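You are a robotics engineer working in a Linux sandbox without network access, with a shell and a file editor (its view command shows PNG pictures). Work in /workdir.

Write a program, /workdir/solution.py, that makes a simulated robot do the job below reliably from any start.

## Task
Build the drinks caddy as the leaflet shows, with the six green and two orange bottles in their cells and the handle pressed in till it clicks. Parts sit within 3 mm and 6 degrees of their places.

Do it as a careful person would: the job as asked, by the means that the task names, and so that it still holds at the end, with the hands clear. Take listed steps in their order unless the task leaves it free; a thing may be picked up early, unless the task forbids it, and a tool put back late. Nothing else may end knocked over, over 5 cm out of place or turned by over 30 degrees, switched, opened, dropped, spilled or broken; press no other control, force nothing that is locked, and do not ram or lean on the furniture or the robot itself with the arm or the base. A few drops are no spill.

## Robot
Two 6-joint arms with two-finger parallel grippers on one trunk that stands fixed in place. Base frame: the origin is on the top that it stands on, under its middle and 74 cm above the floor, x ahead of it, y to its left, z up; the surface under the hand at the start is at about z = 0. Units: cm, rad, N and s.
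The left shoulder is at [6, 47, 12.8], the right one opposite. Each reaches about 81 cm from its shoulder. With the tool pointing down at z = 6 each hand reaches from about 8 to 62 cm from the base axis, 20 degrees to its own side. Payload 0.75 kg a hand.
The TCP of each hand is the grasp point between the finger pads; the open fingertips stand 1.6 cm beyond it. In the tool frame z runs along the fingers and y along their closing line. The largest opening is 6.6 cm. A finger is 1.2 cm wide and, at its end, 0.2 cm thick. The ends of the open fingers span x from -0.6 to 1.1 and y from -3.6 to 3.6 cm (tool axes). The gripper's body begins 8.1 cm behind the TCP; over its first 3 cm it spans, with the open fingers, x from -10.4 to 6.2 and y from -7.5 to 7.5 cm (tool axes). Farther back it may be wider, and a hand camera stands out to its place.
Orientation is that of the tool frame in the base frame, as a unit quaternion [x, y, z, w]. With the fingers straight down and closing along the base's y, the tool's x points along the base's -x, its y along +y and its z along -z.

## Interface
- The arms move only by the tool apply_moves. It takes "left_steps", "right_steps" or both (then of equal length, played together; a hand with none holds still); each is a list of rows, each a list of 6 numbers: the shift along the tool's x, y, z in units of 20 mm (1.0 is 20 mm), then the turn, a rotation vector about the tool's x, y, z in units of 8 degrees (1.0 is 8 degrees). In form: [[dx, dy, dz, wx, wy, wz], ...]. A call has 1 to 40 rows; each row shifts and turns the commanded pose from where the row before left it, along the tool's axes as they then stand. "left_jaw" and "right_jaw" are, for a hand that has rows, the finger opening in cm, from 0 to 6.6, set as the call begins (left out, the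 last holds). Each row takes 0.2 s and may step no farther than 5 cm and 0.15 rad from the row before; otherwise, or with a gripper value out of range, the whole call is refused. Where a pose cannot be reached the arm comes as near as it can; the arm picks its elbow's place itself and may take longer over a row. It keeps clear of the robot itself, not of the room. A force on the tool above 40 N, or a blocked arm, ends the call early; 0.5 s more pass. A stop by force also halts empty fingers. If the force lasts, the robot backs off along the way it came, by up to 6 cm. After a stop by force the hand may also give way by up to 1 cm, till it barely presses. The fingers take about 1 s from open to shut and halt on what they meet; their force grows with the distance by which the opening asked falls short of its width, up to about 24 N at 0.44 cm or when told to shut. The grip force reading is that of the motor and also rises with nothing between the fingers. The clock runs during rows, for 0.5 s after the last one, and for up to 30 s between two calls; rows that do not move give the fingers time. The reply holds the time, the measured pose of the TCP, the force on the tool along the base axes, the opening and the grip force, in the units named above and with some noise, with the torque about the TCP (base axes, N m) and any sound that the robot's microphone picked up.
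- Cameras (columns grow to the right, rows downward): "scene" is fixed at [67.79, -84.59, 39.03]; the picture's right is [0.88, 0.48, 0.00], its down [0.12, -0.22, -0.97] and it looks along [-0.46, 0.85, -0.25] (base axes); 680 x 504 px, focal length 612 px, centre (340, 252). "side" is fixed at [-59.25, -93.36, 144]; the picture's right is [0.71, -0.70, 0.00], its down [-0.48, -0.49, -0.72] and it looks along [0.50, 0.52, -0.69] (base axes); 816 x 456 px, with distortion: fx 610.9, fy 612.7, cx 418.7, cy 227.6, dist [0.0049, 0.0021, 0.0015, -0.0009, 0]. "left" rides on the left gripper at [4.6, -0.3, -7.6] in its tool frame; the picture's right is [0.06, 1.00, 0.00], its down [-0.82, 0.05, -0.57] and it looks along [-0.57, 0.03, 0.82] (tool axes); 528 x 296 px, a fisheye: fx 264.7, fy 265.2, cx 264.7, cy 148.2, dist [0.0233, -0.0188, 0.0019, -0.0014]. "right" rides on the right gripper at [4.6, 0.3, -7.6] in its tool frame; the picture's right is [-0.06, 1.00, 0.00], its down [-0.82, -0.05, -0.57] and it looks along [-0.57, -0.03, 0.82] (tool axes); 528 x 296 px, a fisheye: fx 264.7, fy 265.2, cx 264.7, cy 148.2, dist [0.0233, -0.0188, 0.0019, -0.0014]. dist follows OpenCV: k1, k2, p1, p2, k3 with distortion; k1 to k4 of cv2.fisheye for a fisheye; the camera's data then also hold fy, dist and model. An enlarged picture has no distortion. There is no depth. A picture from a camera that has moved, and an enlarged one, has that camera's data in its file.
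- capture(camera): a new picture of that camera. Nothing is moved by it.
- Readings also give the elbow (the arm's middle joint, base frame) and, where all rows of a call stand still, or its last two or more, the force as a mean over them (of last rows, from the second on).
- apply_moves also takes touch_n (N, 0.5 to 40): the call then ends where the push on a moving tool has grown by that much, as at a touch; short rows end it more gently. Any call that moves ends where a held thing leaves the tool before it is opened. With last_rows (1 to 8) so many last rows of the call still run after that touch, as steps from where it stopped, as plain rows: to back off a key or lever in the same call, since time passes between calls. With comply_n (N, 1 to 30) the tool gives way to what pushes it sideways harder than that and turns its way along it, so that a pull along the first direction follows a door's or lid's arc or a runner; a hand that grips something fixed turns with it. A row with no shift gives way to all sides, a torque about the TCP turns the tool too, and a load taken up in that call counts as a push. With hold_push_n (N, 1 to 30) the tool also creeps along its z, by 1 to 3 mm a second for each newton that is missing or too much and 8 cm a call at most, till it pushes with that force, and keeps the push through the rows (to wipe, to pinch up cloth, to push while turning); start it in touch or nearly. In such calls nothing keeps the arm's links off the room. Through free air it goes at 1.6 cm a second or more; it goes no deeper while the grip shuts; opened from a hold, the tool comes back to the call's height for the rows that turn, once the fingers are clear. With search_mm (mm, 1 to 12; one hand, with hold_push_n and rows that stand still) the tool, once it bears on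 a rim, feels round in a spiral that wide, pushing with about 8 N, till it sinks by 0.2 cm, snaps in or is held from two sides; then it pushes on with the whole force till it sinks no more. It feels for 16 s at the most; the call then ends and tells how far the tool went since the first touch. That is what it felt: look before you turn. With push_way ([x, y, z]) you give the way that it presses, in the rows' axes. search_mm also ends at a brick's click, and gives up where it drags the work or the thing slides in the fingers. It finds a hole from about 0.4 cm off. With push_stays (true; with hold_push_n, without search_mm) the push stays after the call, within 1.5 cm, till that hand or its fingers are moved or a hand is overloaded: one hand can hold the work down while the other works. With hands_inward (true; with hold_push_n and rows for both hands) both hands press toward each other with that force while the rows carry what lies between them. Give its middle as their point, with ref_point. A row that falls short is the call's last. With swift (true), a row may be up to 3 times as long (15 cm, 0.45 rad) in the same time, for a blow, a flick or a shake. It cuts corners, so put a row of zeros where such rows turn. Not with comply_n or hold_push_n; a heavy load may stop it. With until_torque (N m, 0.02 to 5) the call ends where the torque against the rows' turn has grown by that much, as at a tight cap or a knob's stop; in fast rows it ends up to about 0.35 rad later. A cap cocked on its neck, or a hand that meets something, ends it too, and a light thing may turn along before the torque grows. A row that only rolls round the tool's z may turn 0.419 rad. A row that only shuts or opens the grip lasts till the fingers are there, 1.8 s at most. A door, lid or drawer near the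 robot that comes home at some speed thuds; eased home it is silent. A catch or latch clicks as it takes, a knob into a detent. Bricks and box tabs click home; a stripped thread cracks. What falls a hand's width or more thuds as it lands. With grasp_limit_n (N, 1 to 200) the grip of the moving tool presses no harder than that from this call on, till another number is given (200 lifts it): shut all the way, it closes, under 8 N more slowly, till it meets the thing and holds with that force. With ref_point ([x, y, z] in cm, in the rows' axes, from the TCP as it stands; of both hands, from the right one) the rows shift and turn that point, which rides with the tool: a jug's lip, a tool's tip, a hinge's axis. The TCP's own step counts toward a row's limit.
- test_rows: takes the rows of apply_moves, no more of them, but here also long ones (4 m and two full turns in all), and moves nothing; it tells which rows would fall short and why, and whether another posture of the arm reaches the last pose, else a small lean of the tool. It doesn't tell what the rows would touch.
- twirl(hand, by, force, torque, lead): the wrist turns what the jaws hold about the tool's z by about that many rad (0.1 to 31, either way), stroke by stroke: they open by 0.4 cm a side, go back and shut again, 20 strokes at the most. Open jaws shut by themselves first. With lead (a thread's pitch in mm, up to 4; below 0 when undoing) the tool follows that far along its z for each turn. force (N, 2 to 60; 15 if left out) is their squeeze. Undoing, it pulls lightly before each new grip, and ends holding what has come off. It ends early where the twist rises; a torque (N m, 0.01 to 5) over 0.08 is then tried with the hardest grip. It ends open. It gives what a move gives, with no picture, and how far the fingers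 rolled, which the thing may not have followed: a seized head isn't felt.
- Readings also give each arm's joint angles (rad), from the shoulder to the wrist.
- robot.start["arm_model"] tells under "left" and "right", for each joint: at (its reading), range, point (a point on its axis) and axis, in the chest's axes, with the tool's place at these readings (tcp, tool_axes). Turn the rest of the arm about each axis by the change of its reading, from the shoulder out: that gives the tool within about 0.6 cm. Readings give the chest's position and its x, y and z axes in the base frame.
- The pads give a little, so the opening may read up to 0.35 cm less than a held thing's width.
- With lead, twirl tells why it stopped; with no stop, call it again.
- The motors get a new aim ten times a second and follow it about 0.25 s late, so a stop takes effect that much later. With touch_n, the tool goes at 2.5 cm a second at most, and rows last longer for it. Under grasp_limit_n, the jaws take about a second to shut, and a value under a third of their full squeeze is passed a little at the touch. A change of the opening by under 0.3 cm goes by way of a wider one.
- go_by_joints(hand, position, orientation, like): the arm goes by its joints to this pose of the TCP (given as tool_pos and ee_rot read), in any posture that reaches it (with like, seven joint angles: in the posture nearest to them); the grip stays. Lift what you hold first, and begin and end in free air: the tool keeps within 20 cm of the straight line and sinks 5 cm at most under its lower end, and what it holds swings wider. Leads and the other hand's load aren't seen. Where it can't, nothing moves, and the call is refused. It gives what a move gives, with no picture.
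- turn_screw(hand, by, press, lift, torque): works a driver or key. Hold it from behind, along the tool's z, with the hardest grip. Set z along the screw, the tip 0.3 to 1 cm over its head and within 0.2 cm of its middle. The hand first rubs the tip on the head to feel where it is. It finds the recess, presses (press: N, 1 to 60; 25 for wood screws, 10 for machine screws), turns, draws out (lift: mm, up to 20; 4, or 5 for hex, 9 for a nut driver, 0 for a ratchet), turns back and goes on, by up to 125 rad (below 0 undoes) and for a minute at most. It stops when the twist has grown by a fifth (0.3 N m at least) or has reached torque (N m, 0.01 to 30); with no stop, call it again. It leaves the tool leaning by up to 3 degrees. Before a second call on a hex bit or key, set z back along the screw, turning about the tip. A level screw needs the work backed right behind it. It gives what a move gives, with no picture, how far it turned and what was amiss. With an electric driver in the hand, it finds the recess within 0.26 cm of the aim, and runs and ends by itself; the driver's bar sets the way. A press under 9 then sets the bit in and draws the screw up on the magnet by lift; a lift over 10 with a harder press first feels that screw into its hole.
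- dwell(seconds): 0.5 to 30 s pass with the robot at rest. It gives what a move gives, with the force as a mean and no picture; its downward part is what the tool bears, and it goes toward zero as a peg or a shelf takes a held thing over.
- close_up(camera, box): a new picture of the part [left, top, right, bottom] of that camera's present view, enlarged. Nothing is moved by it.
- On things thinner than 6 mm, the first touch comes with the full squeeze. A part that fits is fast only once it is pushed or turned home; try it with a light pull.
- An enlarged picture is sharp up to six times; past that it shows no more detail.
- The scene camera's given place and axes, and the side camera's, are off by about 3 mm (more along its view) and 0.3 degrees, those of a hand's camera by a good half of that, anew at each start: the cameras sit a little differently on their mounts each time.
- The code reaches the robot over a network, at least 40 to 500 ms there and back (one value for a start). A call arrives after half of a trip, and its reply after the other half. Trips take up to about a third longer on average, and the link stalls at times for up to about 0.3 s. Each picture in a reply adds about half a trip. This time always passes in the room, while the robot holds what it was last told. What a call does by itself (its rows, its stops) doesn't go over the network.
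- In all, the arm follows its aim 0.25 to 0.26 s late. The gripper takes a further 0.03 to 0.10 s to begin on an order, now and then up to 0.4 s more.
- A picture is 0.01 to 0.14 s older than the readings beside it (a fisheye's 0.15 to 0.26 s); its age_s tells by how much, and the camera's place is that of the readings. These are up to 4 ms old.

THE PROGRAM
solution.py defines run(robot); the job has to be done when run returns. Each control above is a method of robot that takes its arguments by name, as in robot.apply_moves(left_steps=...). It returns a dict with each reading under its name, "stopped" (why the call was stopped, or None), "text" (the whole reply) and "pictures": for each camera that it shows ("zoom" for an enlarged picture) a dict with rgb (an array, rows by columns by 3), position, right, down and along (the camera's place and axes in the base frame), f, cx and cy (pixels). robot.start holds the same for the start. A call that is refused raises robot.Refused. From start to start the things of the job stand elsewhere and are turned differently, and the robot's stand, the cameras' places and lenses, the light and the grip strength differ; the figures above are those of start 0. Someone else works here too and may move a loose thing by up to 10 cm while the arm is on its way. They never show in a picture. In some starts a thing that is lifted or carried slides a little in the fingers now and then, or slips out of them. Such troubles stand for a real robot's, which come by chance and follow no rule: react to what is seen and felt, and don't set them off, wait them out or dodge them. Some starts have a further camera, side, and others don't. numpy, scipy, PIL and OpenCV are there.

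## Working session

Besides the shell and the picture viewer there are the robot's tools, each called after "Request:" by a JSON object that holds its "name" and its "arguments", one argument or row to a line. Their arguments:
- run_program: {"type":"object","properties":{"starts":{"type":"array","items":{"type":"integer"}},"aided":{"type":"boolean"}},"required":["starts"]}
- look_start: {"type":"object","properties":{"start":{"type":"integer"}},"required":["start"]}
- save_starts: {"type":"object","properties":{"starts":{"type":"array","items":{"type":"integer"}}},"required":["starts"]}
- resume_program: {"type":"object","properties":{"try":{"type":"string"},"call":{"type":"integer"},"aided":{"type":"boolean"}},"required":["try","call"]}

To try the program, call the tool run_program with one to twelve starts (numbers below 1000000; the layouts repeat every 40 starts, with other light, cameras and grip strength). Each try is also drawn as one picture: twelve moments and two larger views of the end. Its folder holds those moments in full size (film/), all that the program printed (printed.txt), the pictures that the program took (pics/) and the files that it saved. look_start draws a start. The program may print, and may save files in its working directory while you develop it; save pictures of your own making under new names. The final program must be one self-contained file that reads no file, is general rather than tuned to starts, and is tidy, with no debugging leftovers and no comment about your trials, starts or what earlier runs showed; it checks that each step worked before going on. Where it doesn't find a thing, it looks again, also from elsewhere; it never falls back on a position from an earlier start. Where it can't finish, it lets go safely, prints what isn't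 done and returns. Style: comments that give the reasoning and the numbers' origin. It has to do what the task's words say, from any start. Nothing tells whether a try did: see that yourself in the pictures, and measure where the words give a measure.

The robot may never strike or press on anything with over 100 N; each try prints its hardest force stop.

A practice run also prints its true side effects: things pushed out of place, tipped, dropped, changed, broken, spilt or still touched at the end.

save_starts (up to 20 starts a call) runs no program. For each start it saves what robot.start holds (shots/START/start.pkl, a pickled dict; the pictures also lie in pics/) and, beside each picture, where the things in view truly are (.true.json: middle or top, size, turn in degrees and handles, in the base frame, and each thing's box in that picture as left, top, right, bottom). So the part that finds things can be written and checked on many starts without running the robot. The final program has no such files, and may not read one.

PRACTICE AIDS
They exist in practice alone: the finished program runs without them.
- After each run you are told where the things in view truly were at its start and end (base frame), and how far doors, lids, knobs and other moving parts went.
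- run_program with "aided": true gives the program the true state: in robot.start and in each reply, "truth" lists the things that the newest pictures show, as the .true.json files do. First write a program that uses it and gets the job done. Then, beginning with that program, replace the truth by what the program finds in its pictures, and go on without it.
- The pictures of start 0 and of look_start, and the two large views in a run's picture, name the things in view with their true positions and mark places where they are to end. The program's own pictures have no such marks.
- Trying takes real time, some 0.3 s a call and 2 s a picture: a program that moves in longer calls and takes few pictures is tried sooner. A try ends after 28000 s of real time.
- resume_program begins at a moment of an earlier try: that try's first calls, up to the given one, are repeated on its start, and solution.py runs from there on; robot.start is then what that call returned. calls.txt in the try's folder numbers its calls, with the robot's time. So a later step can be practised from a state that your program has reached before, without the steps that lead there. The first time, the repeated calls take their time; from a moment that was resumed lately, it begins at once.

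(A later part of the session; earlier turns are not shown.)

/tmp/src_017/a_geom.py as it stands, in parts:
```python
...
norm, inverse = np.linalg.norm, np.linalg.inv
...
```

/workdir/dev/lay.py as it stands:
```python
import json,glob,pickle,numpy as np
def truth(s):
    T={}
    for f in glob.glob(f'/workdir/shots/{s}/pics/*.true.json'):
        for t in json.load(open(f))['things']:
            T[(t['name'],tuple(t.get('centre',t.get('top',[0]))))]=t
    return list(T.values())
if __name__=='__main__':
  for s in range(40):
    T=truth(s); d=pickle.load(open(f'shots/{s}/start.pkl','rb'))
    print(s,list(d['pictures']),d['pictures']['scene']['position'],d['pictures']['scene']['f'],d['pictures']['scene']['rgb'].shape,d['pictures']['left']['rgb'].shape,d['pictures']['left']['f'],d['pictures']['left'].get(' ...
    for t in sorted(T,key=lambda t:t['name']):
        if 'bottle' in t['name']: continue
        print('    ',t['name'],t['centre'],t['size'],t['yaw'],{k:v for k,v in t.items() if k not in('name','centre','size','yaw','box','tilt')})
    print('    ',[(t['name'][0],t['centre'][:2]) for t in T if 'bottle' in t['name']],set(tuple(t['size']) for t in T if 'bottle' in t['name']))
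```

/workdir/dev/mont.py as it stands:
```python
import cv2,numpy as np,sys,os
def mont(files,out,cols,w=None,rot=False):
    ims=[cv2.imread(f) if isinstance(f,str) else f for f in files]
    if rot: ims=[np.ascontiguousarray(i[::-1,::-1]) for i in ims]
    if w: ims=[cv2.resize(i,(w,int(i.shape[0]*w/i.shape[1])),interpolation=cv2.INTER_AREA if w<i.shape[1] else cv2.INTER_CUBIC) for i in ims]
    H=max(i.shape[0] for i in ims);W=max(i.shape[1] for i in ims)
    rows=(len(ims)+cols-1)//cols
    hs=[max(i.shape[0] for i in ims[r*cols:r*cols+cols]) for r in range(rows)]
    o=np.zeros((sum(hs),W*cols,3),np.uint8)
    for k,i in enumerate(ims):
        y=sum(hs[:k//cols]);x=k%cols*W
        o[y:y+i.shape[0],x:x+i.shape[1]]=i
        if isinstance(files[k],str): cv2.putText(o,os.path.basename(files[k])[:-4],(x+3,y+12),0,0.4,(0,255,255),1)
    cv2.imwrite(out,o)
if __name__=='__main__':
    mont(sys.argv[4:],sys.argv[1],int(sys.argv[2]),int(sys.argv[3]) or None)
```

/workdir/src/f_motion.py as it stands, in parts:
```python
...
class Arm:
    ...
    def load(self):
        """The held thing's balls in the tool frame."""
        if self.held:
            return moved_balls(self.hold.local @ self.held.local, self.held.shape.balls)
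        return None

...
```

```bash
cd /workdir; cat /tmp/bash_jobs.1000/8e44806fe0e9/stdout | tail -5
for s in 130 136 145; do echo == $s; grep -n -B4 -A3 "^.*STOP" runs/017_start$s/notes.txt | cut -c1-220; done | head -120
```

```text
4 ok lL0:0 sL10:1 sL-10:1 sL-10:0 gR50:5 gR40:4 gR30:2 gL40:4 gL30:2 gL20:0 oR30:2 oR30:2 hL-50:9 | 773s cpu 34s surv 5.0 gap 1.0 look -0.11
2035 lines
== 130
707-[449]   settle [-0.09  0.01 -0.23] [ 0.28 -0.32  0.23]
708-[450]   settle [-0.06 -0.01 -0.09] [-0.17  0.17  0.31]
709-[451] grip orange bottle 2.95 [ 0.06  0.    0.09  0.   -0.   -0.  ] [ 0.05  0.03  0.08  0.   -0.   -0.01]
710-[452]   route right 2 149.08 88.80 [2.42 1.41] 1.41
711:[453] STOP ['t: 985.8', "right joints allow a turn about the tool's z of: [2.793, -3.142]", 'stopped in row 1 (right hand): the held thing left the tool; the commanded pose is now the measured one'] [ 1.2 -0.8  1.7] 
712-[453] TROUBLE the right arm stopped: stopped in row 1 (right hand): the held thing left the tool; the commanded pose is now the measured one
713-[454]   route left 2 74.63 41.29 [5. 5.] 5.00
714-[456]   route right 2 148.20 34.99 [5. 5.] 5.00
--
1025-[662]   settle [ 0.09 -0.08 -0.09] [0.14 0.01 0.17]
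1026-[664]   settle [ 0.15  0.02 -0.05] [0.25 0.11 0.08]
1027-[665]   settle [0.04 0.05 0.04] [-0.02  0.02  0.01]
1028-[666] grip handle 1.73 [-0.04 -0.   -0.04  0.   -0.   -0.  ] [-0.01 -0.08 -0.07  0.    0.   -0.  ]
1029:[667] STOP ['t: 1511.1', "left joints allow a turn about the tool's z of: [2.094, -4.014]", 'stopped in row 10 (left hand): the held thing left the tool; the commanded pose is now the measured one'] [-6.7  3.9 -2.9]
1030-[667] TROUBLE the left arm stopped: stopped in row 10 (left hand): the held thing left the tool; the commanded pose is now the measured one
1031-[677]   route left 1 51.04 51.04 [4.22 5.  ] 4.22
1032-[678]   route right 1 35.83 35.83 [5. 5.] 5.00
== 136
270-[168]   settle [ 0.15 -0.02  0.02] [-0.01 -0.14  0.24]
271-[169]   settle [ 0.06  0.01 -0.01] [ 0.03 -0.21  0.1 ]
272-[170] grip green bottle 2.92 [-0.06 -0.    0.01 -0.    0.   -0.  ] [-0.02 -0.01 -0.01  0.    0.    0.  ]
273-[171]   route right 3 133.70 69.55 [2.19 2.94] 2.19
274:[172] STOP ['t: 406.5', "right joints allow a turn about the tool's z of: [4.887, -1.222]", 'stopped in row 9 (right hand): the held thing left the tool; the commanded pose is now the measured one'] [0.3 0.3 2.9] 0.0
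275-[172] TROUBLE the right arm stopped: stopped in row 9 (right hand): the held thing left the tool; the commanded pose is now the measured one
276-[174]   route right 1 40.22 40.22 [5. 5.] 5.00
277-[175]   route left 2 68.50 38.54 [5. 5.] 5.00
--
480-[292]   settle [0.04 0.26 0.2 ] [-0.44  0.24 -0.09]
481-[294]   settle [-0.05  0.01 -0.03] [-0.07 -0.12 -0.22]
482-[295] grip green bottle 2.96 [ 0.05 -0.    0.03  0.    0.    0.  ] [ 0.15  0.01  0.02 -0.    0.    0.  ]
483-[296]   route left 2 127.40 95.99 [2.48 5.  ] 2.48
484:[297] STOP ['t: 656.2', "left joints allow a turn about the tool's z of: [3.142, -2.793]", 'stopped in row 1 (left hand): the held thing left the tool; the commanded pose is now the measured one'] [-0.3 -0.9  0.9] 0.
485-[297] TROUBLE the left arm stopped: stopped in row 1 (left hand): the held thing left the tool; the commanded pose is now the measured one
486-[298]   route right 1 56.42 56.42 [5. 5.] 5.00
487-[300]   route left 2 181.52 106.11 [5. 5.] 5.00
--
695-[430]   settle [-0.18 -0.07  0.08] [ 0.01 -0.16 -0.01]
696-[432]   settle [ 0.07 -0.06 -0.02] [ 0.13 -0.08 -0.35]
697-[433] grip green bottle 2.85 [-0.08  0.    0.02 -0.    0.    0.  ] [-0.07 -0.   -0.01  0.   -0.    0.01]
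698-[434]   route right 3 260.78 114.04 [1.89 2.8 ] 1.89
699:[435] STOP ['t: 923.2', "right joints allow a turn about the tool's z of: [4.363, -1.571]", 'stopped in row 1 (right hand): the held thing left the tool; the commanded pose is now the measured one'] [-1.5 -0.2  0.4] 
700-[435] TROUBLE the right arm stopped: stopped in row 1 (right hand): the held thing left the tool; the commanded pose is now the measured one
701-[436]   route left 2 124.38 34.82 [5. 5.] 5.00
702-[438]   route right 2 220.34 96.60 [1.75 5.  ] 1.75
--
750-[462]   settle [ 0.03 -0.01 -0.06] [-0.02  0.01  0.08]
751-[464]   settle [ 0.01 -0.05 -0.04] [ 0.16 -0.04 -0.15]
752-[465] grip green bottle 2.81 [-0.01  0.    0.04 -0.    0.    0.  ] [ 0.02 -0.02 -0.08 -0.   -0.    0.  ]
753-[466]   route right 3 217.36 112.55 [2.03 2.8 ] 2.03
754:[468] STOP ['t: 1020.3', "right joints allow a turn about the tool's z of: [0.698, -5.411]", 'stopped in row 13 (right hand): the held thing left the tool; the commanded pose is now the measured one'] [-0.2 -0.7  1.4
755-[468] TROUBLE the right arm stopped: stopped in row 13 (right hand): the held thing left the tool; the commanded pose is now the measured one
756-[471]   route right 2 227.11 109.36 [3.02 5.  ] 3.02
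757-[478]   track caddy 0.05 0.43
== 145
375-[209]   settle [ 0.11 -0.1  -0.  ] [ 0.09 -0.42 -0.2 ]
376-[211]   settle [ 0.03  0.03 -0.08] [ 0.04 -0.15 -0.07]
377-[212] grip green bottle 2.96 [-0.03 -0.    0.08 -0.    0.    0.  ] [-0.03  0.03  0.02  0.    0.    0.  ]
378-[213]   route right 3 117.10 70.06 [1.92 2.98] 1.92
379:[214] STOP ['t: 635.4', "right joints allow a turn about the tool's z of: [2.967, -3.142]", 'stopped in row 7 (right hand): the held thing left the tool; the commanded pose is now the measured one'] [0.6 1.3 2.5] 0.0
380-[214] TROUBLE the right arm stopped: stopped in row 7 (right hand): the held thing left the tool; the commanded pose is now the measured one
381-[216]   route right 1 67.99 62.87 [5. 5.] 5.00
382-[217]   route left 2 198.71 102.30 [3.24 5.  ] 3.19
```

View /workdir/runs/017_start136/film.png

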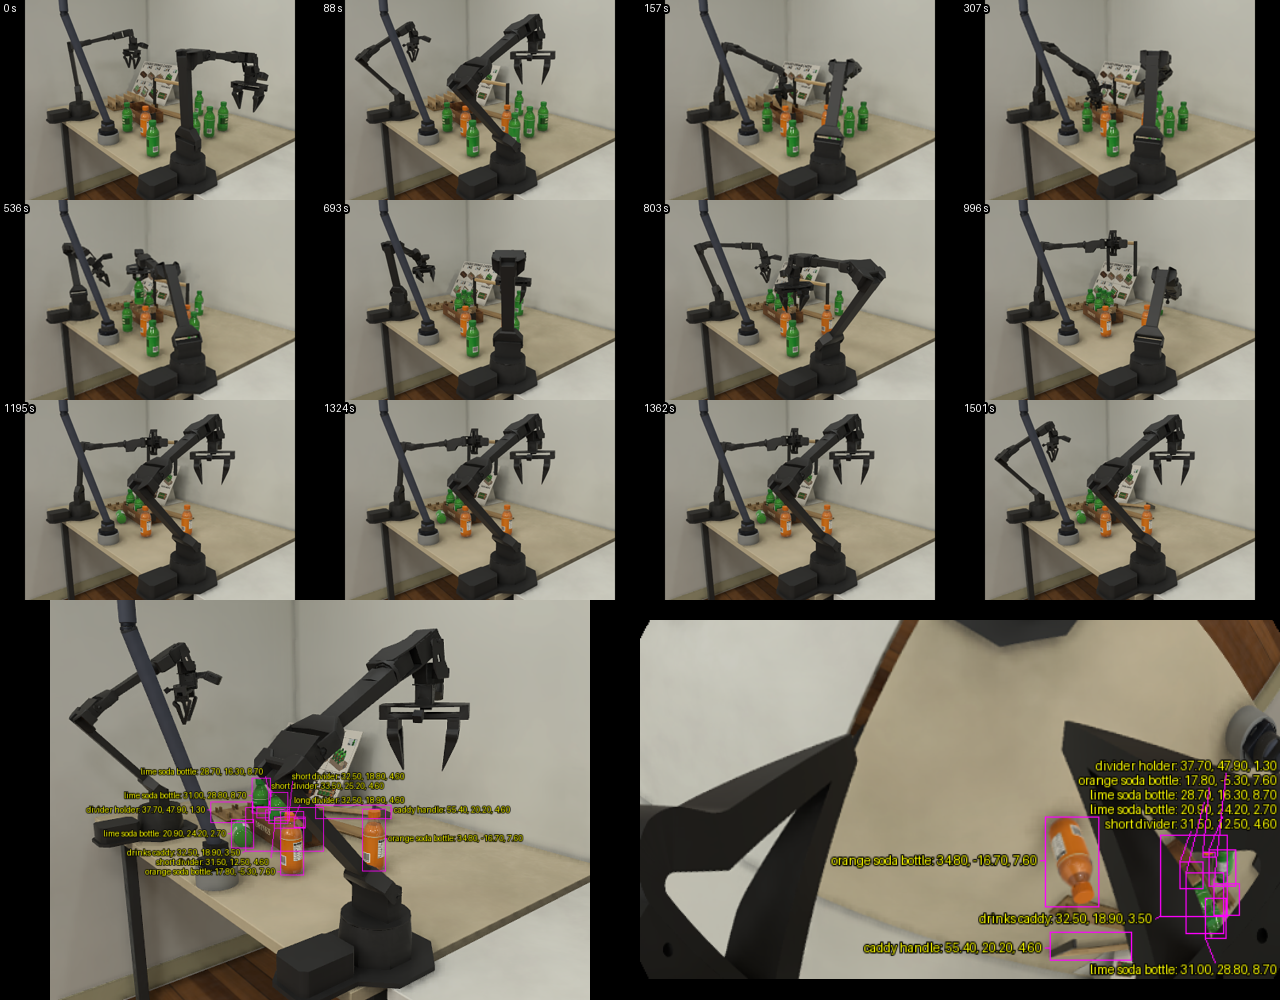

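```bash
cd /workdir; cat dev/log.py; cat dev/common.py; cat dev/events.py; ls runs/017_start136 | head -20; head -3 runs/017_start136/calls.txt
```

```text
import pickle as _pickle,time as _time
_notes=[];_kept=[];_robot=None
def note(*a):
    with np.printoptions(precision=2,suppress=True,linewidth=200):
        _notes.append('[%d] '%(len(_robot.log)-1 if _robot else 0)+' '.join('%.2f'%x if isinstance(x,(float,np.floating)) else str(x) for x in a))
def keep(*a): _kept.append((len(_robot.log)-1 if _robot else 0,)+a)
class Logged:
    """Development only: records every call and reply."""
    def __init__(s,robot):
        s._r=robot;s.start=robot.start;s.Refused=robot.Refused;s.log=[('start',{},s._slim(robot.start))]
    def _slim(s,r):
        r=dict(r);r['pictures']={k:{a:b for a,b in v.items() if a!='rgb'} for k,v in r.get('pictures',{}).items()};return r
    def __getattr__(s,n):
        def f(**k):
            t=_time.time();r=getattr(s._r,n)(**k);s.log.append((n,k,dict(s._slim(r),wall=(t,_time.time()))));return r
        return f
    def save(s):
        _pickle.dump(s.log,open('log.pkl','wb'));_pickle.dump(_kept,open('kept.pkl','wb'));open('notes.txt','w').write('\n'.join(_notes)+'\n')
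import sys,os,glob,json,pickle,time
sys.path.insert(0,'/workdir/dev')
for _f in sorted(glob.glob('/workdir/src/*.py')): exec(compile(open(_f).read(),_f,'exec'))
def note(*a): pass
def keep(*a): pass
from mont import mont
np.set_printoptions(precision=2,suppress=True,linewidth=170)
def load_run(d):
    L=pickle.load(open(d+'/log.pkl','rb'));fs=sorted(glob.glob(d+'/pics/*.png'),key=lambda f:int(os.path.basename(f).split('_')[0]))
    for c,p in L[0][2]['pictures'].items(): p['file']=f'{d}/pics/000_{c}.png'
    fs=[f for f in fs if not os.path.basename(f).startswith('000_')];k=0
    for n,a,r in L[1:]:
        for c,p in r['pictures'].items():
            if k<len(fs):
                assert fs[k].endswith(c+'.png'),(fs[k],c);p['file']=fs[k]
            k+=1
    return L
def with_rgb(p):
    p=dict(p);p['rgb']=np.ascontiguousarray(cv2.imread(p['file'])[...,::-1]);return p
def cam_pose(p):
    U,_,V=np.linalg.svd(np.c_[p['right'],p['down'],p['along']]);return pose(p['position'],U@V)
nothing=lambda P:np.zeros(len(P),bool)
def draw(im,lens,shape,placed,hidden=nothing,col=(255,0,255),k=1):
    t=Trace(lens,shape,placed,hidden,4.0)
    for p in t.pixels: cv2.circle(im,tuple(np.rint(((p+.5)*k-.5)*16).astype(int)),8,col,-1,cv2.LINE_AA,4)
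"""events.py RUNS: from the truth of aided runs, things that moved on the table by themselves, tilts; from notes, big slides"""
from lay import truth
import pickle,sys,re,numpy as np
for d in sys.argv[1:]:
    L=pickle.load(open(d+'/log.pkl','rb'));known=[(t['name'],np.array(t['centre'])) for t in truth(int(d.split('start')[1])%40)];last=None;out=[]
    tcps=[]
    for i,(n,a,r) in enumerate(L):
        if n=='apply_moves':
            for s in('left','right'):
                if a.get(s+'_jaw',1)==0: tcps.append(np.array(r[s+'_tool_pos']))
        if not r.get('pictures') : continue
        for t in r.get('truth',[]):
            if 'centre' not in t: continue
            c=np.array(t['centre'])
            if not any(k[0]==t['name'] and np.linalg.norm(k[1]-c)<1 for k in known):
                known.append((t['name'],c))
                near=tcps and np.linalg.norm((tcps[-1]-c)[:2])<7.5
                if not near and not any(x in t['name'] for x in('holder','leaflet')) or t.get('tilt',0)>7: out.append((i,t['name'],t['centre'],t.get('tilt')))
    H=[(l.split()[0],np.array(re.search(r'hold \[(.*)\]',l).group(1).split(),float)) for l in open(d+'/notes.txt') if 'hold [' in l]
    print(d,out,[(i,h.round(1).tolist()) for i,h in H if abs(h[:3]).max()>.5 or abs(h[3:]).max()>4][:4])
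calls.txt
film
film.png
kept.pkl
log.pkl
notes.txt
pics
printed.txt
solution.py
1 1.0 s go_by_joints
2 4.5 s apply_moves
3 5.4 s go_by_joints
```

```bash
cd /workdir; for s in 130 136 145 125 146; do echo == $s; grep -E "MOVE|grip |STOP" runs/017_start$s/notes.txt | grep -v divider | cut -c1-120; done
```

```text
== 130
[159] MOVE green bottle right 4.23 [ 63.22 -21.02] [15.72 12.72] [ 0.   0.  14.6] [ 0.64  0.   -0.77] False
[168] grip green bottle 2.95 [-0.04  0.   -0.01  0.   -0.   -0.  ] [ 0.15  0.   -0.05 -0.    0.    0.  ]
[219] MOVE green bottle right 2.66 [ 41.41 -47.14] [28.03  9.17] [ 0.   0.  14.6] [ 0.5   0.   -0.87] False
[230] grip green bottle 2.99 [ 0.06 -0.    0.11  0.   -0.    0.  ] [ 0.04 -0.03  0.08  0.   -0.    0.  ]
[259] MOVE green bottle right 1.78 [ 39.21 -12.86] [13.98  6.53] [ 0.   0.  14.6] [ 0.5   0.   -0.87] False
[266] grip green bottle 2.99 [ 0.03 -0.    0.14 -0.    0.01  0.  ] [ 0.06  0.07  0.08 -0.    0.    0.01]
[293] MOVE green bottle right 2.03 [ 54.73 -22.09] [26.3   3.04] [ 0.   0.  14.6] [ 0.64  0.   -0.77] False
[300] grip green bottle 2.95 [-0.03 -0.    0.02  0.    0.01 -0.  ] [ 0.16  0.1  -0.02 -0.    0.01 -0.01]
[327] MOVE green bottle right 2.76 [ 55.34 -40.68] [20.14  4.82] [ 0.   0.  14.6] [ 0.5   0.   -0.87] False
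[337] grip green bottle 2.95 [-0.09  0.   -0.02 -0.    0.    0.  ] [-0.13 -0.03 -0.08  0.   -0.   -0.01]
[366] MOVE green bottle left 3.34 [ 26.7  -12.93] [21.9  10.94] [ 0.   0.  14.6] [ 0.5   0.   -0.87] False
[375] grip green bottle 2.99 [ 0.07 -0.   -0.07  0.    0.    0.  ] [-0.05 -0.14  0.05  0.   -0.   -0.  ]
[403] MOVE orange bottle right 4.31 [ 33.92 -28.14] [34.22  7.42] [ 0.   0.  14.6] [ 0.64  0.   -0.77] False
[411] grip orange bottle 2.99 [-0.05 -0.   -0.   -0.    0.    0.  ] [-0.01  0.02 -0.03 -0.    0.   -0.01]
[440] MOVE orange bottle right 2.76 [ 27.57 -39.78] [32.45  1.27] [ 0.   0.  14.6] [ 0.34  0.   -0.94] False
[451] grip orange bottle 2.95 [ 0.06  0.    0.09  0.   -0.   -0.  ] [ 0.05  0.03  0.08  0.   -0.   -0.01]
[453] STOP ['t: 985.8', "right joints allow a turn about the tool's z of: [2.793, -3.142]", 'stopped in row 1 (right han
[461] MOVE orange bottle right 3.07 [ 27.44 -39.92] [32.47  1.21] [ 0.   0.  14.6] [ 0.64  0.   -0.77] False
[471] grip orange bottle 2.95 [ 0.05  0.    0.02 -0.    0.    0.  ] [-0.03  0.11 -0.02 -0.01 -0.    0.  ]
[500] MOVE handle left 8.47 [51.47  3.09] [24.09  7.  ] [ 4.    0.   19.45] [-0.77  0.   -0.64] False
[500] MOVE handle right 8.83 [51.47  3.09] [24.09  7.  ] [ 2.    0.   19.45] [-0.34  0.94 -0.  ] False
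[500] MOVE handle right 12.58 [51.47  3.09] [24.09  7.  ] [-4.    0.   19.45] [ 0.34 -0.94 -0.  ] False
[500] MOVE handle left 16.47 [51.47  3.09] [24.09  7.  ] [ 4.    0.   19.45] [-0.77  0.   -0.64] False
[500] MOVE handle right 16.83 [51.47  3.09] [24.09  7.  ] [ 2.    0.   19.45] [-0.34  0.94 -0.  ] False
[500] MOVE handle right 20.58 [51.47  3.09] [24.09  7.  ] [-4.    0.   19.45] [ 0.34 -0.94 -0.  ] False
[500] MOVE handle left 24.47 [51.47  3.09] [24.09  7.  ] [ 4.    0.   19.45] [-0.77  0.   -0.64] False
[500] MOVE handle right 24.83 [51.47  3.09] [24.09  7.  ] [ 2.    0.   19.45] [-0.34  0.94 -0.  ] False
[500] MOVE handle right 28.58 [51.47  3.09] [24.09  7.  ] [-4.    0.   19.45] [ 0.34 -0.94 -0.  ] False
[500] MOVE handle left 32.47 [51.47  3.09] [24.09  7.  ] [ 4.    0.   19.45] [-0.77  0.   -0.64] False
[500] MOVE handle right 32.83 [51.47  3.09] [24.09  7.  ] [ 2.    0.   19.45] [-0.34  0.94 -0.  ] False
[500] MOVE handle right 36.58 [51.47  3.09] [24.09  7.  ] [-4.    0.   19.45] [ 0.34 -0.94 -0.  ] False
[500] MOVE handle left 40.47 [51.47  3.09] [24.09  7.  ] [ 4.    0.   19.45] [-0.77  0.   -0.64] False
[500] MOVE handle right 40.83 [51.47  3.09] [24.09  7.  ] [ 2.    0.   19.45] [-0.34  0.94 -0.  ] False
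[500] MOVE handle right 44.58 [51.47  3.09] [24.09  7.  ] [-4.    0.   19.45] [ 0.34 -0.94 -0.  ] False
[500] MOVE handle left 48.47 [51.47  3.09] [24.09  7.  ] [ 4.    0.   19.45] [-0.77  0.   -0.64] False
[500] MOVE handle right 48.83 [51.47  3.09] [24.09  7.  ] [ 2.    0.   19.45] [-0.34  0.94 -0.  ] False
[500] MOVE handle right 52.58 [51.47  3.09] [24.09  7.  ] [-4.    0.   19.45] [ 0.34 -0.94 -0.  ] False
[509] grip handle 1.94 [-0.01 -0.   -0.07  0.   -0.    0.  ] [-0.03  0.   -0.15  0.   -0.    0.  ]
[546] MOVE handle right 55.78 [51.55  3.3 ] [24.11  6.96] [-2.    0.   19.45] [ 0.34 -0.94 -0.  ] False
[554] grip handle 1.94 [-0.01 -0.    0.    0.   -0.   -0.  ] [-0.03  0.04 -0.19 -0.   -0.   -0.  ]
[591] MOVE handle left 56.47 [51.84  3.2 ] [24.13  6.97] [ 4.    0.   19.45] [-0.77  0.   -0.64] False
[605] grip handle 1.73 [0.07 0.   0.1  0.   0.   0.  ] [ 0.04  0.06  0.13  0.    0.   -0.  ]
[656] MOVE handle left 56.72 [51.31  3.18] [24.13  6.96] [-4.    0.   19.45] [ 0.64  0.   -0.77] False
[666] grip handle 1.73 [-0.04 -0.   -0.04  0.   -0.   -0.  ] [-0.01 -0.08 -0.07  0.    0.   -0.  ]
[667] STOP ['t: 1511.1', "left joints allow a turn about the tool's z of: [2.094, -4.014]", 'stopped in row 10 (left han
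== 136
[161] MOVE green bottle right 6.96 [ 28.79 -28.4 ] [35.77 15.25] [ 0.   0.  14.6] [ 0.87  0.   -0.5 ] False
[170] grip green bottle 2.92 [-0.06 -0.    0.01 -0.    0.   -0.  ] [-0.02 -0.01 -0.01  0.    0.    0.  ]
[172] STOP ['t: 406.5', "right joints allow a turn about the tool's z of: [4.887, -1.222]", 'stopped in row 9 (right han
[180] MOVE green bottle right 6.98 [ 42.01 -25.51] [35.77 15.24] [ 0.   0.  14.6] [ 0.77  0.   -0.64] False
[188] grip green bottle 2.92 [ 0.02 -0.    0.11 -0.   -0.    0.  ] [ 0.07 -0.03 -0.05 -0.    0.    0.  ]
[214] MOVE green bottle right 4.81 [ 54.2  -24.07] [29.48 16.33] [ 0.   0.  14.6] [ 0.77  0.   -0.64] False
[222] grip green bottle 2.96 [ 0.06  0.    0.11  0.   -0.    0.  ] [ 0.19 -0.02  0.03  0.    0.01  0.  ]
[251] MOVE green bottle left 0.14 [15.09  6.37] [36.83 21.61] [ 0.   0.  14.6] [ 0.17  0.   -0.98] False
[259] grip green bottle 2.96 [ 0.05 -0.    0.01  0.    0.    0.  ] [ 0.05 -0.   -0.03  0.    0.   -0.  ]
[288] MOVE green bottle left 6.41 [  7.89 -24.93] [31.58 28.97] [ 0.   0.  14.6] [ 0.77  0.   -0.64] False
[295] grip green bottle 2.96 [ 0.05 -0.    0.03  0.    0.    0.  ] [ 0.15  0.01  0.02 -0.    0.    0.  ]
[297] STOP ['t: 656.2', "left joints allow a turn about the tool's z of: [3.142, -2.793]", 'stopped in row 1 (left hand)
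[306] MOVE green bottle right 3.70 [ 29.67 -27.02] [12.  0.] [ 0.   0.  14.6] [ 0.17  0.   -0.98] False
[314] grip green bottle 2.96 [-0.02 -0.    0.05 -0.    0.    0.  ] [-0.02 -0.04 -0.03  0.    0.   -0.  ]
[330] MOVE green bottle left 0.86 [11.94 -0.03] [31.61 28.91] [ 0.   0.  14.6] [ 0.17  0.   -0.98] False
[338] grip green bottle 2.96 [-0.02 -0.    0.01 -0.   -0.    0.  ] [-0.   -0.09 -0.02 -0.   -0.    0.  ]
[365] MOVE green bottle right 3.74 [  7.85 -24.97] [12.  0.] [ 0.   0.  14.6] [ 0.17  0.   -0.98] False
[374] grip green bottle 2.96 [ 0.01 -0.    0.08  0.    0.   -0.  ] [ 0.02 -0.   -0.01  0.    0.   -0.  ]
[390] MOVE green bottle left 0.87 [12.03  0.  ] [37.89 27.88] [ 0.   0.  14.6] [ 0.17  0.   -0.98] False
[398] grip green bottle 2.96 [-0.03  0.   -0.02  0.    0.   -0.  ] [-0.04  0.06 -0.06  0.   -0.   -0.  ]
[425] MOVE green bottle right 17.20 [63.96  2.1 ] [16. 14.] [ 0.   0.  14.6] [ 0.98  0.   -0.17] False
[433] grip green bottle 2.85 [-0.08  0.    0.02 -0.    0.    0.  ] [-0.07 -0.   -0.01  0.   -0.    0.01]
[435] STOP ['t: 923.2', "right joints allow a turn about the tool's z of: [4.363, -1.571]", 'stopped in row 1 (right han
[444] MOVE green bottle right 21.11 [63.86  2.17] [16. 14.] [ 0.   0.  14.6] [ 0.98  0.   -0.17] True
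[454] grip handle 1.95 [-0.    0.   -0.06 -0.   -0.   -0.  ] [ 0.03 -0.08 -0.15  0.   -0.   -0.01]
[465] grip green bottle 2.81 [-0.01  0.    0.04 -0.    0.    0.  ] [ 0.02 -0.02 -0.08 -0.   -0.    0.  ]
[468] STOP ['t: 1020.3', "right joints allow a turn about the tool's z of: [0.698, -5.411]", 'stopped in row 13 (right h
== 145
[203] MOVE green bottle right 2.49 [ 15.1  -19.81] [26.53  8.71] [ 0.   0.  14.6] [ 0.5   0.   -0.87] False
[212] grip green bottle 2.96 [-0.03 -0.    0.08 -0.    0.    0.  ] [-0.03  0.03  0.02  0.    0.    0.  ]
[214] STOP ['t: 635.4', "right joints allow a turn about the tool's z of: [2.967, -3.142]", 'stopped in row 7 (right han
[222] MOVE green bottle right 2.47 [ 47.87 -33.63] [26.52  8.7 ] [ 0.   0.  14.6] [ 0.5   0.   -0.87] False
[230] grip green bottle 2.96 [-0.04 -0.   -0.03  0.   -0.   -0.  ] [ 0.02 -0.07 -0.08  0.    0.    0.  ]
[256] MOVE green bottle right 3.34 [ 61.67 -19.15] [32.83  2.23] [ 0.   0.  14.6] [ 0.64  0.   -0.77] False
[263] grip green bottle 2.99 [ 0.01  0.    0.02 -0.    0.   -0.  ] [ 0.07 -0.01 -0.01 -0.    0.   -0.  ]
[290] MOVE green bottle right 1.92 [ 26.13 -50.61] [26.45  2.3 ] [ 0.   0.  14.6] [ 0.34  0.   -0.94] False
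[300] grip green bottle 2.96 [-0.01 -0.    0.07 -0.    0.    0.  ] [ 0.01 -0.05  0.05 -0.    0.   -0.  ]
[328] MOVE green bottle right 1.03 [ 42.25 -21.58] [32.79 -4.18] [ 0.   0.  14.6] [ 0.5   0.   -0.87] False
[335] grip green bottle 2.99 [-0.03  0.    0.04  0.    0.    0.  ] [ 0.05  0.01 -0.   -0.    0.    0.  ]
[362] MOVE green bottle right 0.87 [ 15.06 -19.9 ] [26.38 -4.12] [ 0.   0.  14.6] [ 0.17  0.   -0.98] False
[370] grip green bottle 2.99 [ 0.03 -0.   -0.02 -0.   -0.    0.  ] [-0.02 -0.03 -0.04  0.   -0.   -0.  ]
[416] MOVE green bottle left 2.62 [ 15.32 -10.24] [32.93  8.6 ] [ 0.   0.  14.6] [ 0.5   0.   -0.87] False
[424] grip green bottle 2.99 [-0.09  0.   -0.01  0.   -0.   -0.  ] [ 0.04  0.11 -0.02  0.    0.   -0.  ]
[451] MOVE orange bottle right 0.50 [ 34.8  -40.66] [ 32.69 -10.59] [ 0.   0.  14.6] [ 0.34  0.   -0.94] False
[461] grip orange bottle 2.99 [ 0.06  0.    0.09  0.    0.   -0.  ] [0.07 0.09 0.07 0.   0.   0.  ]
[488] MOVE orange bottle right 0.15 [ 24.49 -28.8 ] [ 26.3  -10.51] [ 0.   0.  14.6] [ 0.17  0.   -0.98] False
[496] grip orange bottle 2.96 [ 0.03 -0.    0.    0.   -0.    0.  ] [ 0.01  0.03 -0.04  0.   -0.    0.  ]
[523] MOVE handle left 5.74 [51.01  2.22] [29.61 -0.93] [-2.    0.   19.45] [ 0.64  0.   -0.77] False
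[532] grip handle 1.73 [ 0.09  0.    0.02 -0.   -0.   -0.  ] [ 0.17  0.03  0.07 -0.    0.    0.  ]
== 125
[184] MOVE green bottle right 4.45 [ 42.88 -37.32] [32.79 12.64] [ 0.   0.  14.6] [ 0.77  0.   -0.64] False
[193] grip green bottle 2.96 [ 0.01  0.   -0.01 -0.   -0.    0.  ] [-0.01  0.05 -0.08 -0.   -0.    0.  ]
[218] MOVE green bottle right 3.45 [ 56.37 -42.29] [39.4   6.48] [ 0.   0.  14.6] [ 0.64  0.   -0.77] False
[227] grip green bottle 2.96 [-0.03  0.   -0.   -0.   -0.   -0.  ] [ 0.04  0.03 -0.06  0.   -0.    0.01]
[255] MOVE green bottle right 2.43 [ 42.85 -19.53] [33.03  6.21] [ 0.   0.  14.6] [ 0.5   0.   -0.87] False
[264] grip green bottle 2.96 [-0.02  0.   -0.05 -0.   -0.    0.  ] [ 0.06 -0.01 -0.05 -0.    0.   -0.  ]
[293] MOVE green bottle right 2.52 [ 40.68 -27.61] [39.71  0.08] [ 0.   0.  14.6] [ 0.5   0.   -0.87] False
[301] grip green bottle 2.96 [ 0.   -0.    0.09  0.    0.    0.  ] [-0.05 -0.03 -0.02  0.   -0.    0.  ]
[329] MOVE green bottle right 1.73 [ 28.85 -20.21] [33.28 -0.25] [ 0.   0.  14.6] [ 0.5   0.   -0.87] False
[337] grip green bottle 2.98 [ 0.1  -0.    0.08 -0.   -0.   -0.  ] [ 0.14 -0.19  0.03  0.   -0.   -0.  ]
[366] MOVE green bottle left 1.86 [ 12.53 -10.11] [39.13 12.86] [ 0.   0.  14.6] [ 0.5   0.   -0.87] False
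[375] grip green bottle 2.98 [0.06 0.   0.03 0.   0.   0.  ] [ 0.04  0.05  0.02 -0.    0.   -0.  ]
[403] MOVE orange bottle right 1.92 [22.68  2.93] [40.02 -6.3 ] [ 0.   0.  14.6] [ 0.34  0.   -0.94] False
[411] grip orange bottle 2.96 [ 0.08 -0.   -0.01  0.    0.    0.  ] [ 0.08 -0.04 -0.08  0.    0.    0.  ]
[439] MOVE orange bottle right 0.85 [ 29.17 -32.09] [33.61 -6.6 ] [ 0.   0.  14.6] [ 0.17  0.   -0.98] False
[448] grip orange bottle 2.98 [ 0.05 -0.    0.04  0.   -0.   -0.  ] [ 0.02 -0.09  0.03  0.   -0.    0.  ]
[475] MOVE handle right 10.57 [51.59 -2.42] [36.35  3.12] [ 4.    0.   19.45] [-0.77  0.   -0.64] False
[485] grip handle 1.75 [ 0.07 -0.   -0.01 -0.   -0.   -0.  ] [-0.01 -0.07 -0.1   0.    0.    0.  ]
== 146
[162] MOVE green bottle right 3.30 [ 58.64 -31.61] [22.39 13.2 ] [ 0.   0.  14.6] [ 0.64  0.   -0.77] False
[170] grip green bottle 2.98 [-0.07  0.    0.03  0.   -0.   -0.  ] [ 0.09 -0.04 -0.01 -0.    0.   -0.  ]
[196] MOVE green bottle right 2.75 [ 49.06 -16.6 ] [16.11 11.92] [ 0.   0.  14.6] [ 0.64  0.   -0.77] False
[205] grip green bottle 2.94 [-0.08 -0.   -0.07 -0.   -0.   -0.  ] [-0.01 -0.01 -0.09 -0.   -0.   -0.  ]
[234] MOVE green bottle right 1.74 [ 15.6  -23.77] [23.64  6.87] [ 0.   0.  14.6] [ 0.5   0.   -0.87] False
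[241] grip green bottle 2.98 [-0.06 -0.    0.05 -0.    0.    0.  ] [-0.13  0.02 -0.08 -0.   -0.   -0.01]
[270] MOVE green bottle right 1.78 [ 34.48 -36.37] [17.36  5.59] [ 0.   0.  14.6] [ 0.5   0.   -0.87] False
[279] grip green bottle 2.98 [ 0.09  0.   -0.01  0.   -0.    0.  ] [ 0.04  0.07 -0.1  -0.    0.   -0.01]
[306] MOVE green bottle left 3.14 [ 11.2  -14.96] [21.11 19.45] [ 0.   0.  14.6] [ 0.5   0.   -0.87] False
[315] grip green bottle 2.98 [ 0.06  0.    0.12  0.    0.   -0.  ] [0.17 0.01 0.07 0.   0.   0.  ]
[343] MOVE green bottle left 4.31 [ 38.23 -11.62] [14.82 18.17] [ 0.   0.  14.6] [ 0.64  0.   -0.77] False
[351] grip green bottle 2.94 [-0.04 -0.   -0.02 -0.    0.    0.  ] [-0.02  0.05 -0.02 -0.    0.    0.  ]
[379] MOVE orange bottle right 4.12 [ 66.24 -18.66] [24.92  0.62] [ 0.   0.  14.6] [ 0.64  0.   -0.77] False
[387] grip orange bottle 2.98 [-0.13  0.   -0.05 -0.   -0.01 -0.  ] [ 0.02  0.02 -0.05  0.01  0.   -0.  ]
[414] MOVE orange bottle right 0.86 [ 28.97 -19.15] [18.63 -0.69] [ 0.   0.  14.6] [ 0.17  0.   -0.98] False
[423] grip orange bottle 2.98 [-0.04 -0.   -0.04  0.    0.    0.  ] [-0.02 -0.03 -0.07  0.    0.    0.  ]
[451] MOVE handle left 3.39 [51.9  12.62] [19.86  9.4 ] [ 0.    0.   19.45] [ 0.5   0.   -0.87] False
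[460] grip handle 1.73 [-0.01 -0.   -0.05  0.    0.    0.  ] [-0.06 -0.13 -0.08  0.01 -0.    0.  ]
```

```bash
cd /workdir; cat > dev/slips.py <<'E'
"""slips.py RUNS: readings round each loss of a held thing"""
import pickle,sys,numpy as np
for d in sys.argv[1:]:
    L=pickle.load(open(d+'/log.pkl','rb'))
    for i,(n,a,r) in enumerate(L):
        if r.get('stopped') and 'left the tool' in r['stopped']:
            s='left' if 'left_steps' in a else 'right'
            print(d,i,r['stopped'][:30])
            j=i
            while L[j-1][1].get(s+'_jaw')==0 or 'left_steps' not in L[j-1][1] and 'right_steps' not in L[j-1][1]: j-=1
            for n,a,r in L[j:i+2]:
                if s+'_steps' in a: print('   t %.1f rows %d z %.2f w %.2f F %.1f'%(r['t'],len(a[s+'_steps']),r[s+'_tool_pos'][2],r[s+'_width'],r[s+'_finger_force']),r[s+'_ft_force'],r[s+'_torque'],[k for k in r if 'heard' in k])
E
python3 dev/slips.py runs/017_start1{30,36,45}; python3 - <<'E'
import pickle,glob,numpy as np
for d in sorted(glob.glob('runs/01[67]_start*')):
    L=pickle.load(open(d+'/log.pkl','rb'));F={'left':[],'right':[]}
    for n,a,r in L:
        for s in F:
            if a.get(s+'_jaw')==0 and 2.7<r[s+'_width']<3.1: F[s].append((r[s+'_finger_force'],r[s+'_width']))
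    print(d,{s:np.median(F[s],0).round(2).tolist() if F[s] else None for s in F})
E
```

```text
runs/017_start130 453 stopped in row 1 (right hand):
   t 982.6 rows 6 z 14.68 w 2.95 F 25.1 [0.2, 1.7, 4.1] [-0.09, 0.1, -0.06] []
   t 984.2 rows 4 z 17.05 w 0.94 F 0.1 [0.4, -0.9, -3.7] [0.09, -0.07, 0.04] []
   t 985.8 rows 32 z 17.32 w 0.00 F 19.4 [1.2, -0.8, 1.7] [0.0, 0.04, 0.05] []
   t 988.4 rows 6 z 17.27 w 5.62 F 0.1 [1.8, -0.6, 1.3] [0.0, 0.01, 0.02] []
runs/017_start130 667 stopped in row 10 (left hand):
   t 1508.5 rows 6 z 19.45 w 1.73 F 24.9 [6.6, -4.6, 3.2] [0.04, 0.08, -0.09] []
   t 1511.1 rows 10 z 25.02 w 0.00 F 19.2 [-6.7, 3.9, -2.9] [-0.05, -0.04, 0.01] []
   t 1513.5 rows 8 z 25.94 w 0.00 F 18.6 [10.4, -7.2, 3.2] [0.08, 0.11, 0.02] []
runs/017_start136 172 stopped in row 9 (right hand):
   t 401.6 rows 6 z 15.21 w 2.92 F 25.1 [2.0, 0.3, -0.2] [0.04, -0.08, -0.11] []
   t 403.2 rows 4 z 17.35 w 2.92 F 24.9 [0.4, -0.1, -6.2] [-0.06, -0.15, -0.05] []
   t 406.5 rows 34 z 34.37 w 0.00 F 19.8 [0.3, 0.3, 2.9] [0.03, 0.07, 0.03] []
   t 409.0 rows 6 z 34.28 w 5.62 F 0.0 [0.5, -0.6, 2.6] [-0.02, 0.03, 0.05] []
runs/017_start136 297 stopped in row 1 (left hand): 
   t 653.1 rows 6 z 14.27 w 2.96 F 25.3 [0.2, 10.4, -0.2] [-0.05, 0.02, -0.01] []
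   t 654.6 rows 4 z 16.77 w 0.00 F 18.9 [-0.8, 11.0, -2.7] [-0.1, 0.05, 0.06] []
   t 656.2 rows 40 z 16.89 w 0.00 F 19.1 [-0.3, -0.9, 0.9] [0.12, 0.0, -0.01] []
   t 658.9 rows 6 z 16.88 w 5.58 F 0.1 [-0.6, 3.6, -1.1] [0.02, 0.03, 0.02] []
runs/017_start136 435 stopped in row 1 (right hand):
   t 919.1 rows 6 z 14.88 w 2.85 F 25.5 [-9.4, -5.7, 0.5] [-0.02, -0.16, -0.1] []
   t 920.8 rows 5 z 18.59 w 0.00 F 19.3 [-1.8, -1.3, -3.2] [0.04, -0.06, -0.04] []
   t 923.2 rows 40 z 18.73 w 0.00 F 19.6 [-1.5, -0.2, 0.4] [-0.03, 0.05, 0.04] []
   t 925.7 rows 6 z 18.76 w 5.62 F 0.0 [-2.4, -1.8, 0.7] [-0.01, 0.02, -0.03] []
runs/017_start136 468 stopped in row 13 (right hand)
   t 1005.0 rows 6 z 14.96 w 2.81 F 25.3 [-6.3, -5.1, 2.2] [0.01, 0.04, 0.1] []
   t 1006.7 rows 5 z 16.92 w 2.81 F 25.2 [1.2, 1.4, -7.2] [0.0, -0.04, -0.1] []
   t 1016.8 rows 40 z 37.51 w 2.81 F 24.5 [-0.3, -0.5, -0.2] [-0.06, 0.01, -0.06] []
   t 1020.3 rows 13 z 18.81 w 0.00 F 17.7 [-0.2, -0.7, 1.4] [-0.06, 0.03, 0.0] []
runs/017_start145 214 stopped in row 7 (right hand):
   t 630.6 rows 6 z 14.60 w 2.96 F 23.4 [-0.5, -1.9, 1.2] [0.14, 0.01, 0.03] []
   t 632.4 rows 4 z 16.58 w 2.96 F 23.0 [-0.6, 1.4, -6.2] [0.08, -0.05, -0.02] []
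   t 635.4 rows 25 z 29.51 w 0.00 F 18.4 [0.6, 1.3, 2.5] [-0.08, 0.05, 0.04] []
   t 638.2 rows 6 z 29.37 w 5.64 F 0.1 [1.1, 0.2, 2.6] [-0.1, 0.03, 0.05] []
runs/016_start102 {'left': None, 'right': [29.0, 2.98]}
runs/016_start105 {'left': None, 'right': [33.0, 2.95]}
runs/016_start111 {'left': [23.0, 2.98], 'right': [23.0, 2.98]}
runs/016_start118 {'left': [33.15, 2.97], 'right': [33.0, 2.97]}
runs/016_start82 {'left': [27.95, 2.98], 'right': [28.0, 2.94]}
runs/016_start83 {'left': [25.05, 2.97], 'right': [25.0, 2.97]}
runs/016_start84 {'left': [27.9, 2.96], 'right': [28.0, 2.96]}
runs/016_start86 {'left': [26.95, 2.92], 'right': [27.0, 2.95]}
runs/016_start88 {'left': [20.95, 2.98], 'right': [21.1, 2.98]}
runs/016_start91 {'left': [29.9, 2.95], 'right': [29.9, 2.95]}
runs/016_start94 {'left': [25.0, 2.97], 'right': [25.0, 2.97]}
runs/016_start98 {'left': None, 'right': [32.9, 2.96]}
runs/017_start125 {'left': [20.0, 2.98], 'right': [20.0, 2.96]}
runs/017_start127 {'left': [33.0, 2.95], 'right': [33.0, 2.95]}
runs/017_start129 {'left': [20.1, 2.96], 'right': [20.0, 2.96]}
runs/017_start130 {'left': [25.0, 2.99], 'right': [25.0, 2.95]}
runs/017_start132 {'left': None, 'right': [33.1, 2.95]}
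runs/017_start133 {'left': [33.0, 2.96], 'right': [33.0, 2.96]}
runs/017_start135 {'left': [25.85, 2.97], 'right': [26.0, 2.97]}
runs/017_start136 {'left': [25.1, 2.96], 'right': [25.0, 2.96]}
runs/017_start137 {'left': [28.95, 2.97], 'right': [29.0, 2.97]}
runs/017_start144 {'left': [32.9, 2.96], 'right': [33.0, 2.96]}
runs/017_start145 {'left': [23.1, 2.99], 'right': [23.0, 2.99]}
runs/017_start146 {'left': [20.95, 2.96], 'right': [20.95, 2.98]}
```

```bash
cd /workdir; cat > dev/holds.py <<'E'
"""holds.py RUNS: for each grip, the slide (cm / deg) first measured in hand; X for a loss"""
import sys,re,numpy as np
for d in sys.argv[1:]:
    out=[];want=False
    for l in open(d+'/notes.txt'):
        if '] grip ' in l: out.append(l.split()[2][0]);want=True
        if want and 'hold [' in l:
            h=np.array(re.search(r'hold \[(.*)\]',l).group(1).split(),float);want=False
            a,b=np.linalg.norm(h[:3]),np.linalg.norm(h[3:])
            if a>.3 or b>2.5: out[-1]+='%.1f/%d'%(a,b)
        if 'STOP' in l and 'left the tool' in l: out[-1]+='X';want=False
        if 'JAM' in l: out[-1]+='J'
        if 'GONE' in l: out.append('GONE')
    print(d[5:],' '.join(out))
E
python3 dev/holds.py runs/01[4567]_start*
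```

```text
014_start6 
015_start6 
016_start102 l s s s s g g g g g g o o h
016_start105 l s s s GONE GONE GONE s g GONE g GONE GONE GONE GONE GONE GONE GONE GONE g g g GONE GONE
016_start111 l s s s g g g g g g o0.5/0 o o h
016_start118 l GONE s s s g g g g g g g o o h
016_start82 l s s s s g g g g g g o o h
016_start83 l s s s g g g g g g o o h
016_start84 GONE l s GONE GONE GONE s s GONE g GONE g0.6/17 GONE g g g g g o GONE o h
016_start86 l s s s g g g g g g o o h
016_start88 l s s0.1/4 s0.1/3 g GONE g0.3/0 g g g g g0.3/1 g o o h
016_start91 l s s s g g g g g g0.5/2 o0.4/0 o o h0.3/0
016_start94 l s s s g g g g0.5/0 g h g g o o h
016_start98 l s s s g g g g g g o o h
017_start125 lJ s s1.6/3 s1.8/7 g g g g g g o o h
017_start127 l s0.1/4 s s g0.3/0 g g g g g o o h0.3/0
017_start129 l s s s g g g g g g o o h
017_start130 l s s s g0.7/0J g g g0.6/0 g g o oX o h h hJ hX
017_start132 lJ s0.1/3 s s g g g g g g o o h h hJ h
017_start133 l s s s g g g g g g g o0.7/1 o h
017_start135 l s s s0.3/1 g g g g g g g o o h
017_start136 l s s s gX g g g gX g g g g gX h gX
017_start137 l s s s g g g g g g o o h h h h
017_start144 l s s0.2/4 s g g g0.3/0 g g g g o o h
017_start145 l s s0.1/3 s0.1/3 s gX g g g g gJ g o o h
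017_start146 l s s s g g g g g g o o h
```

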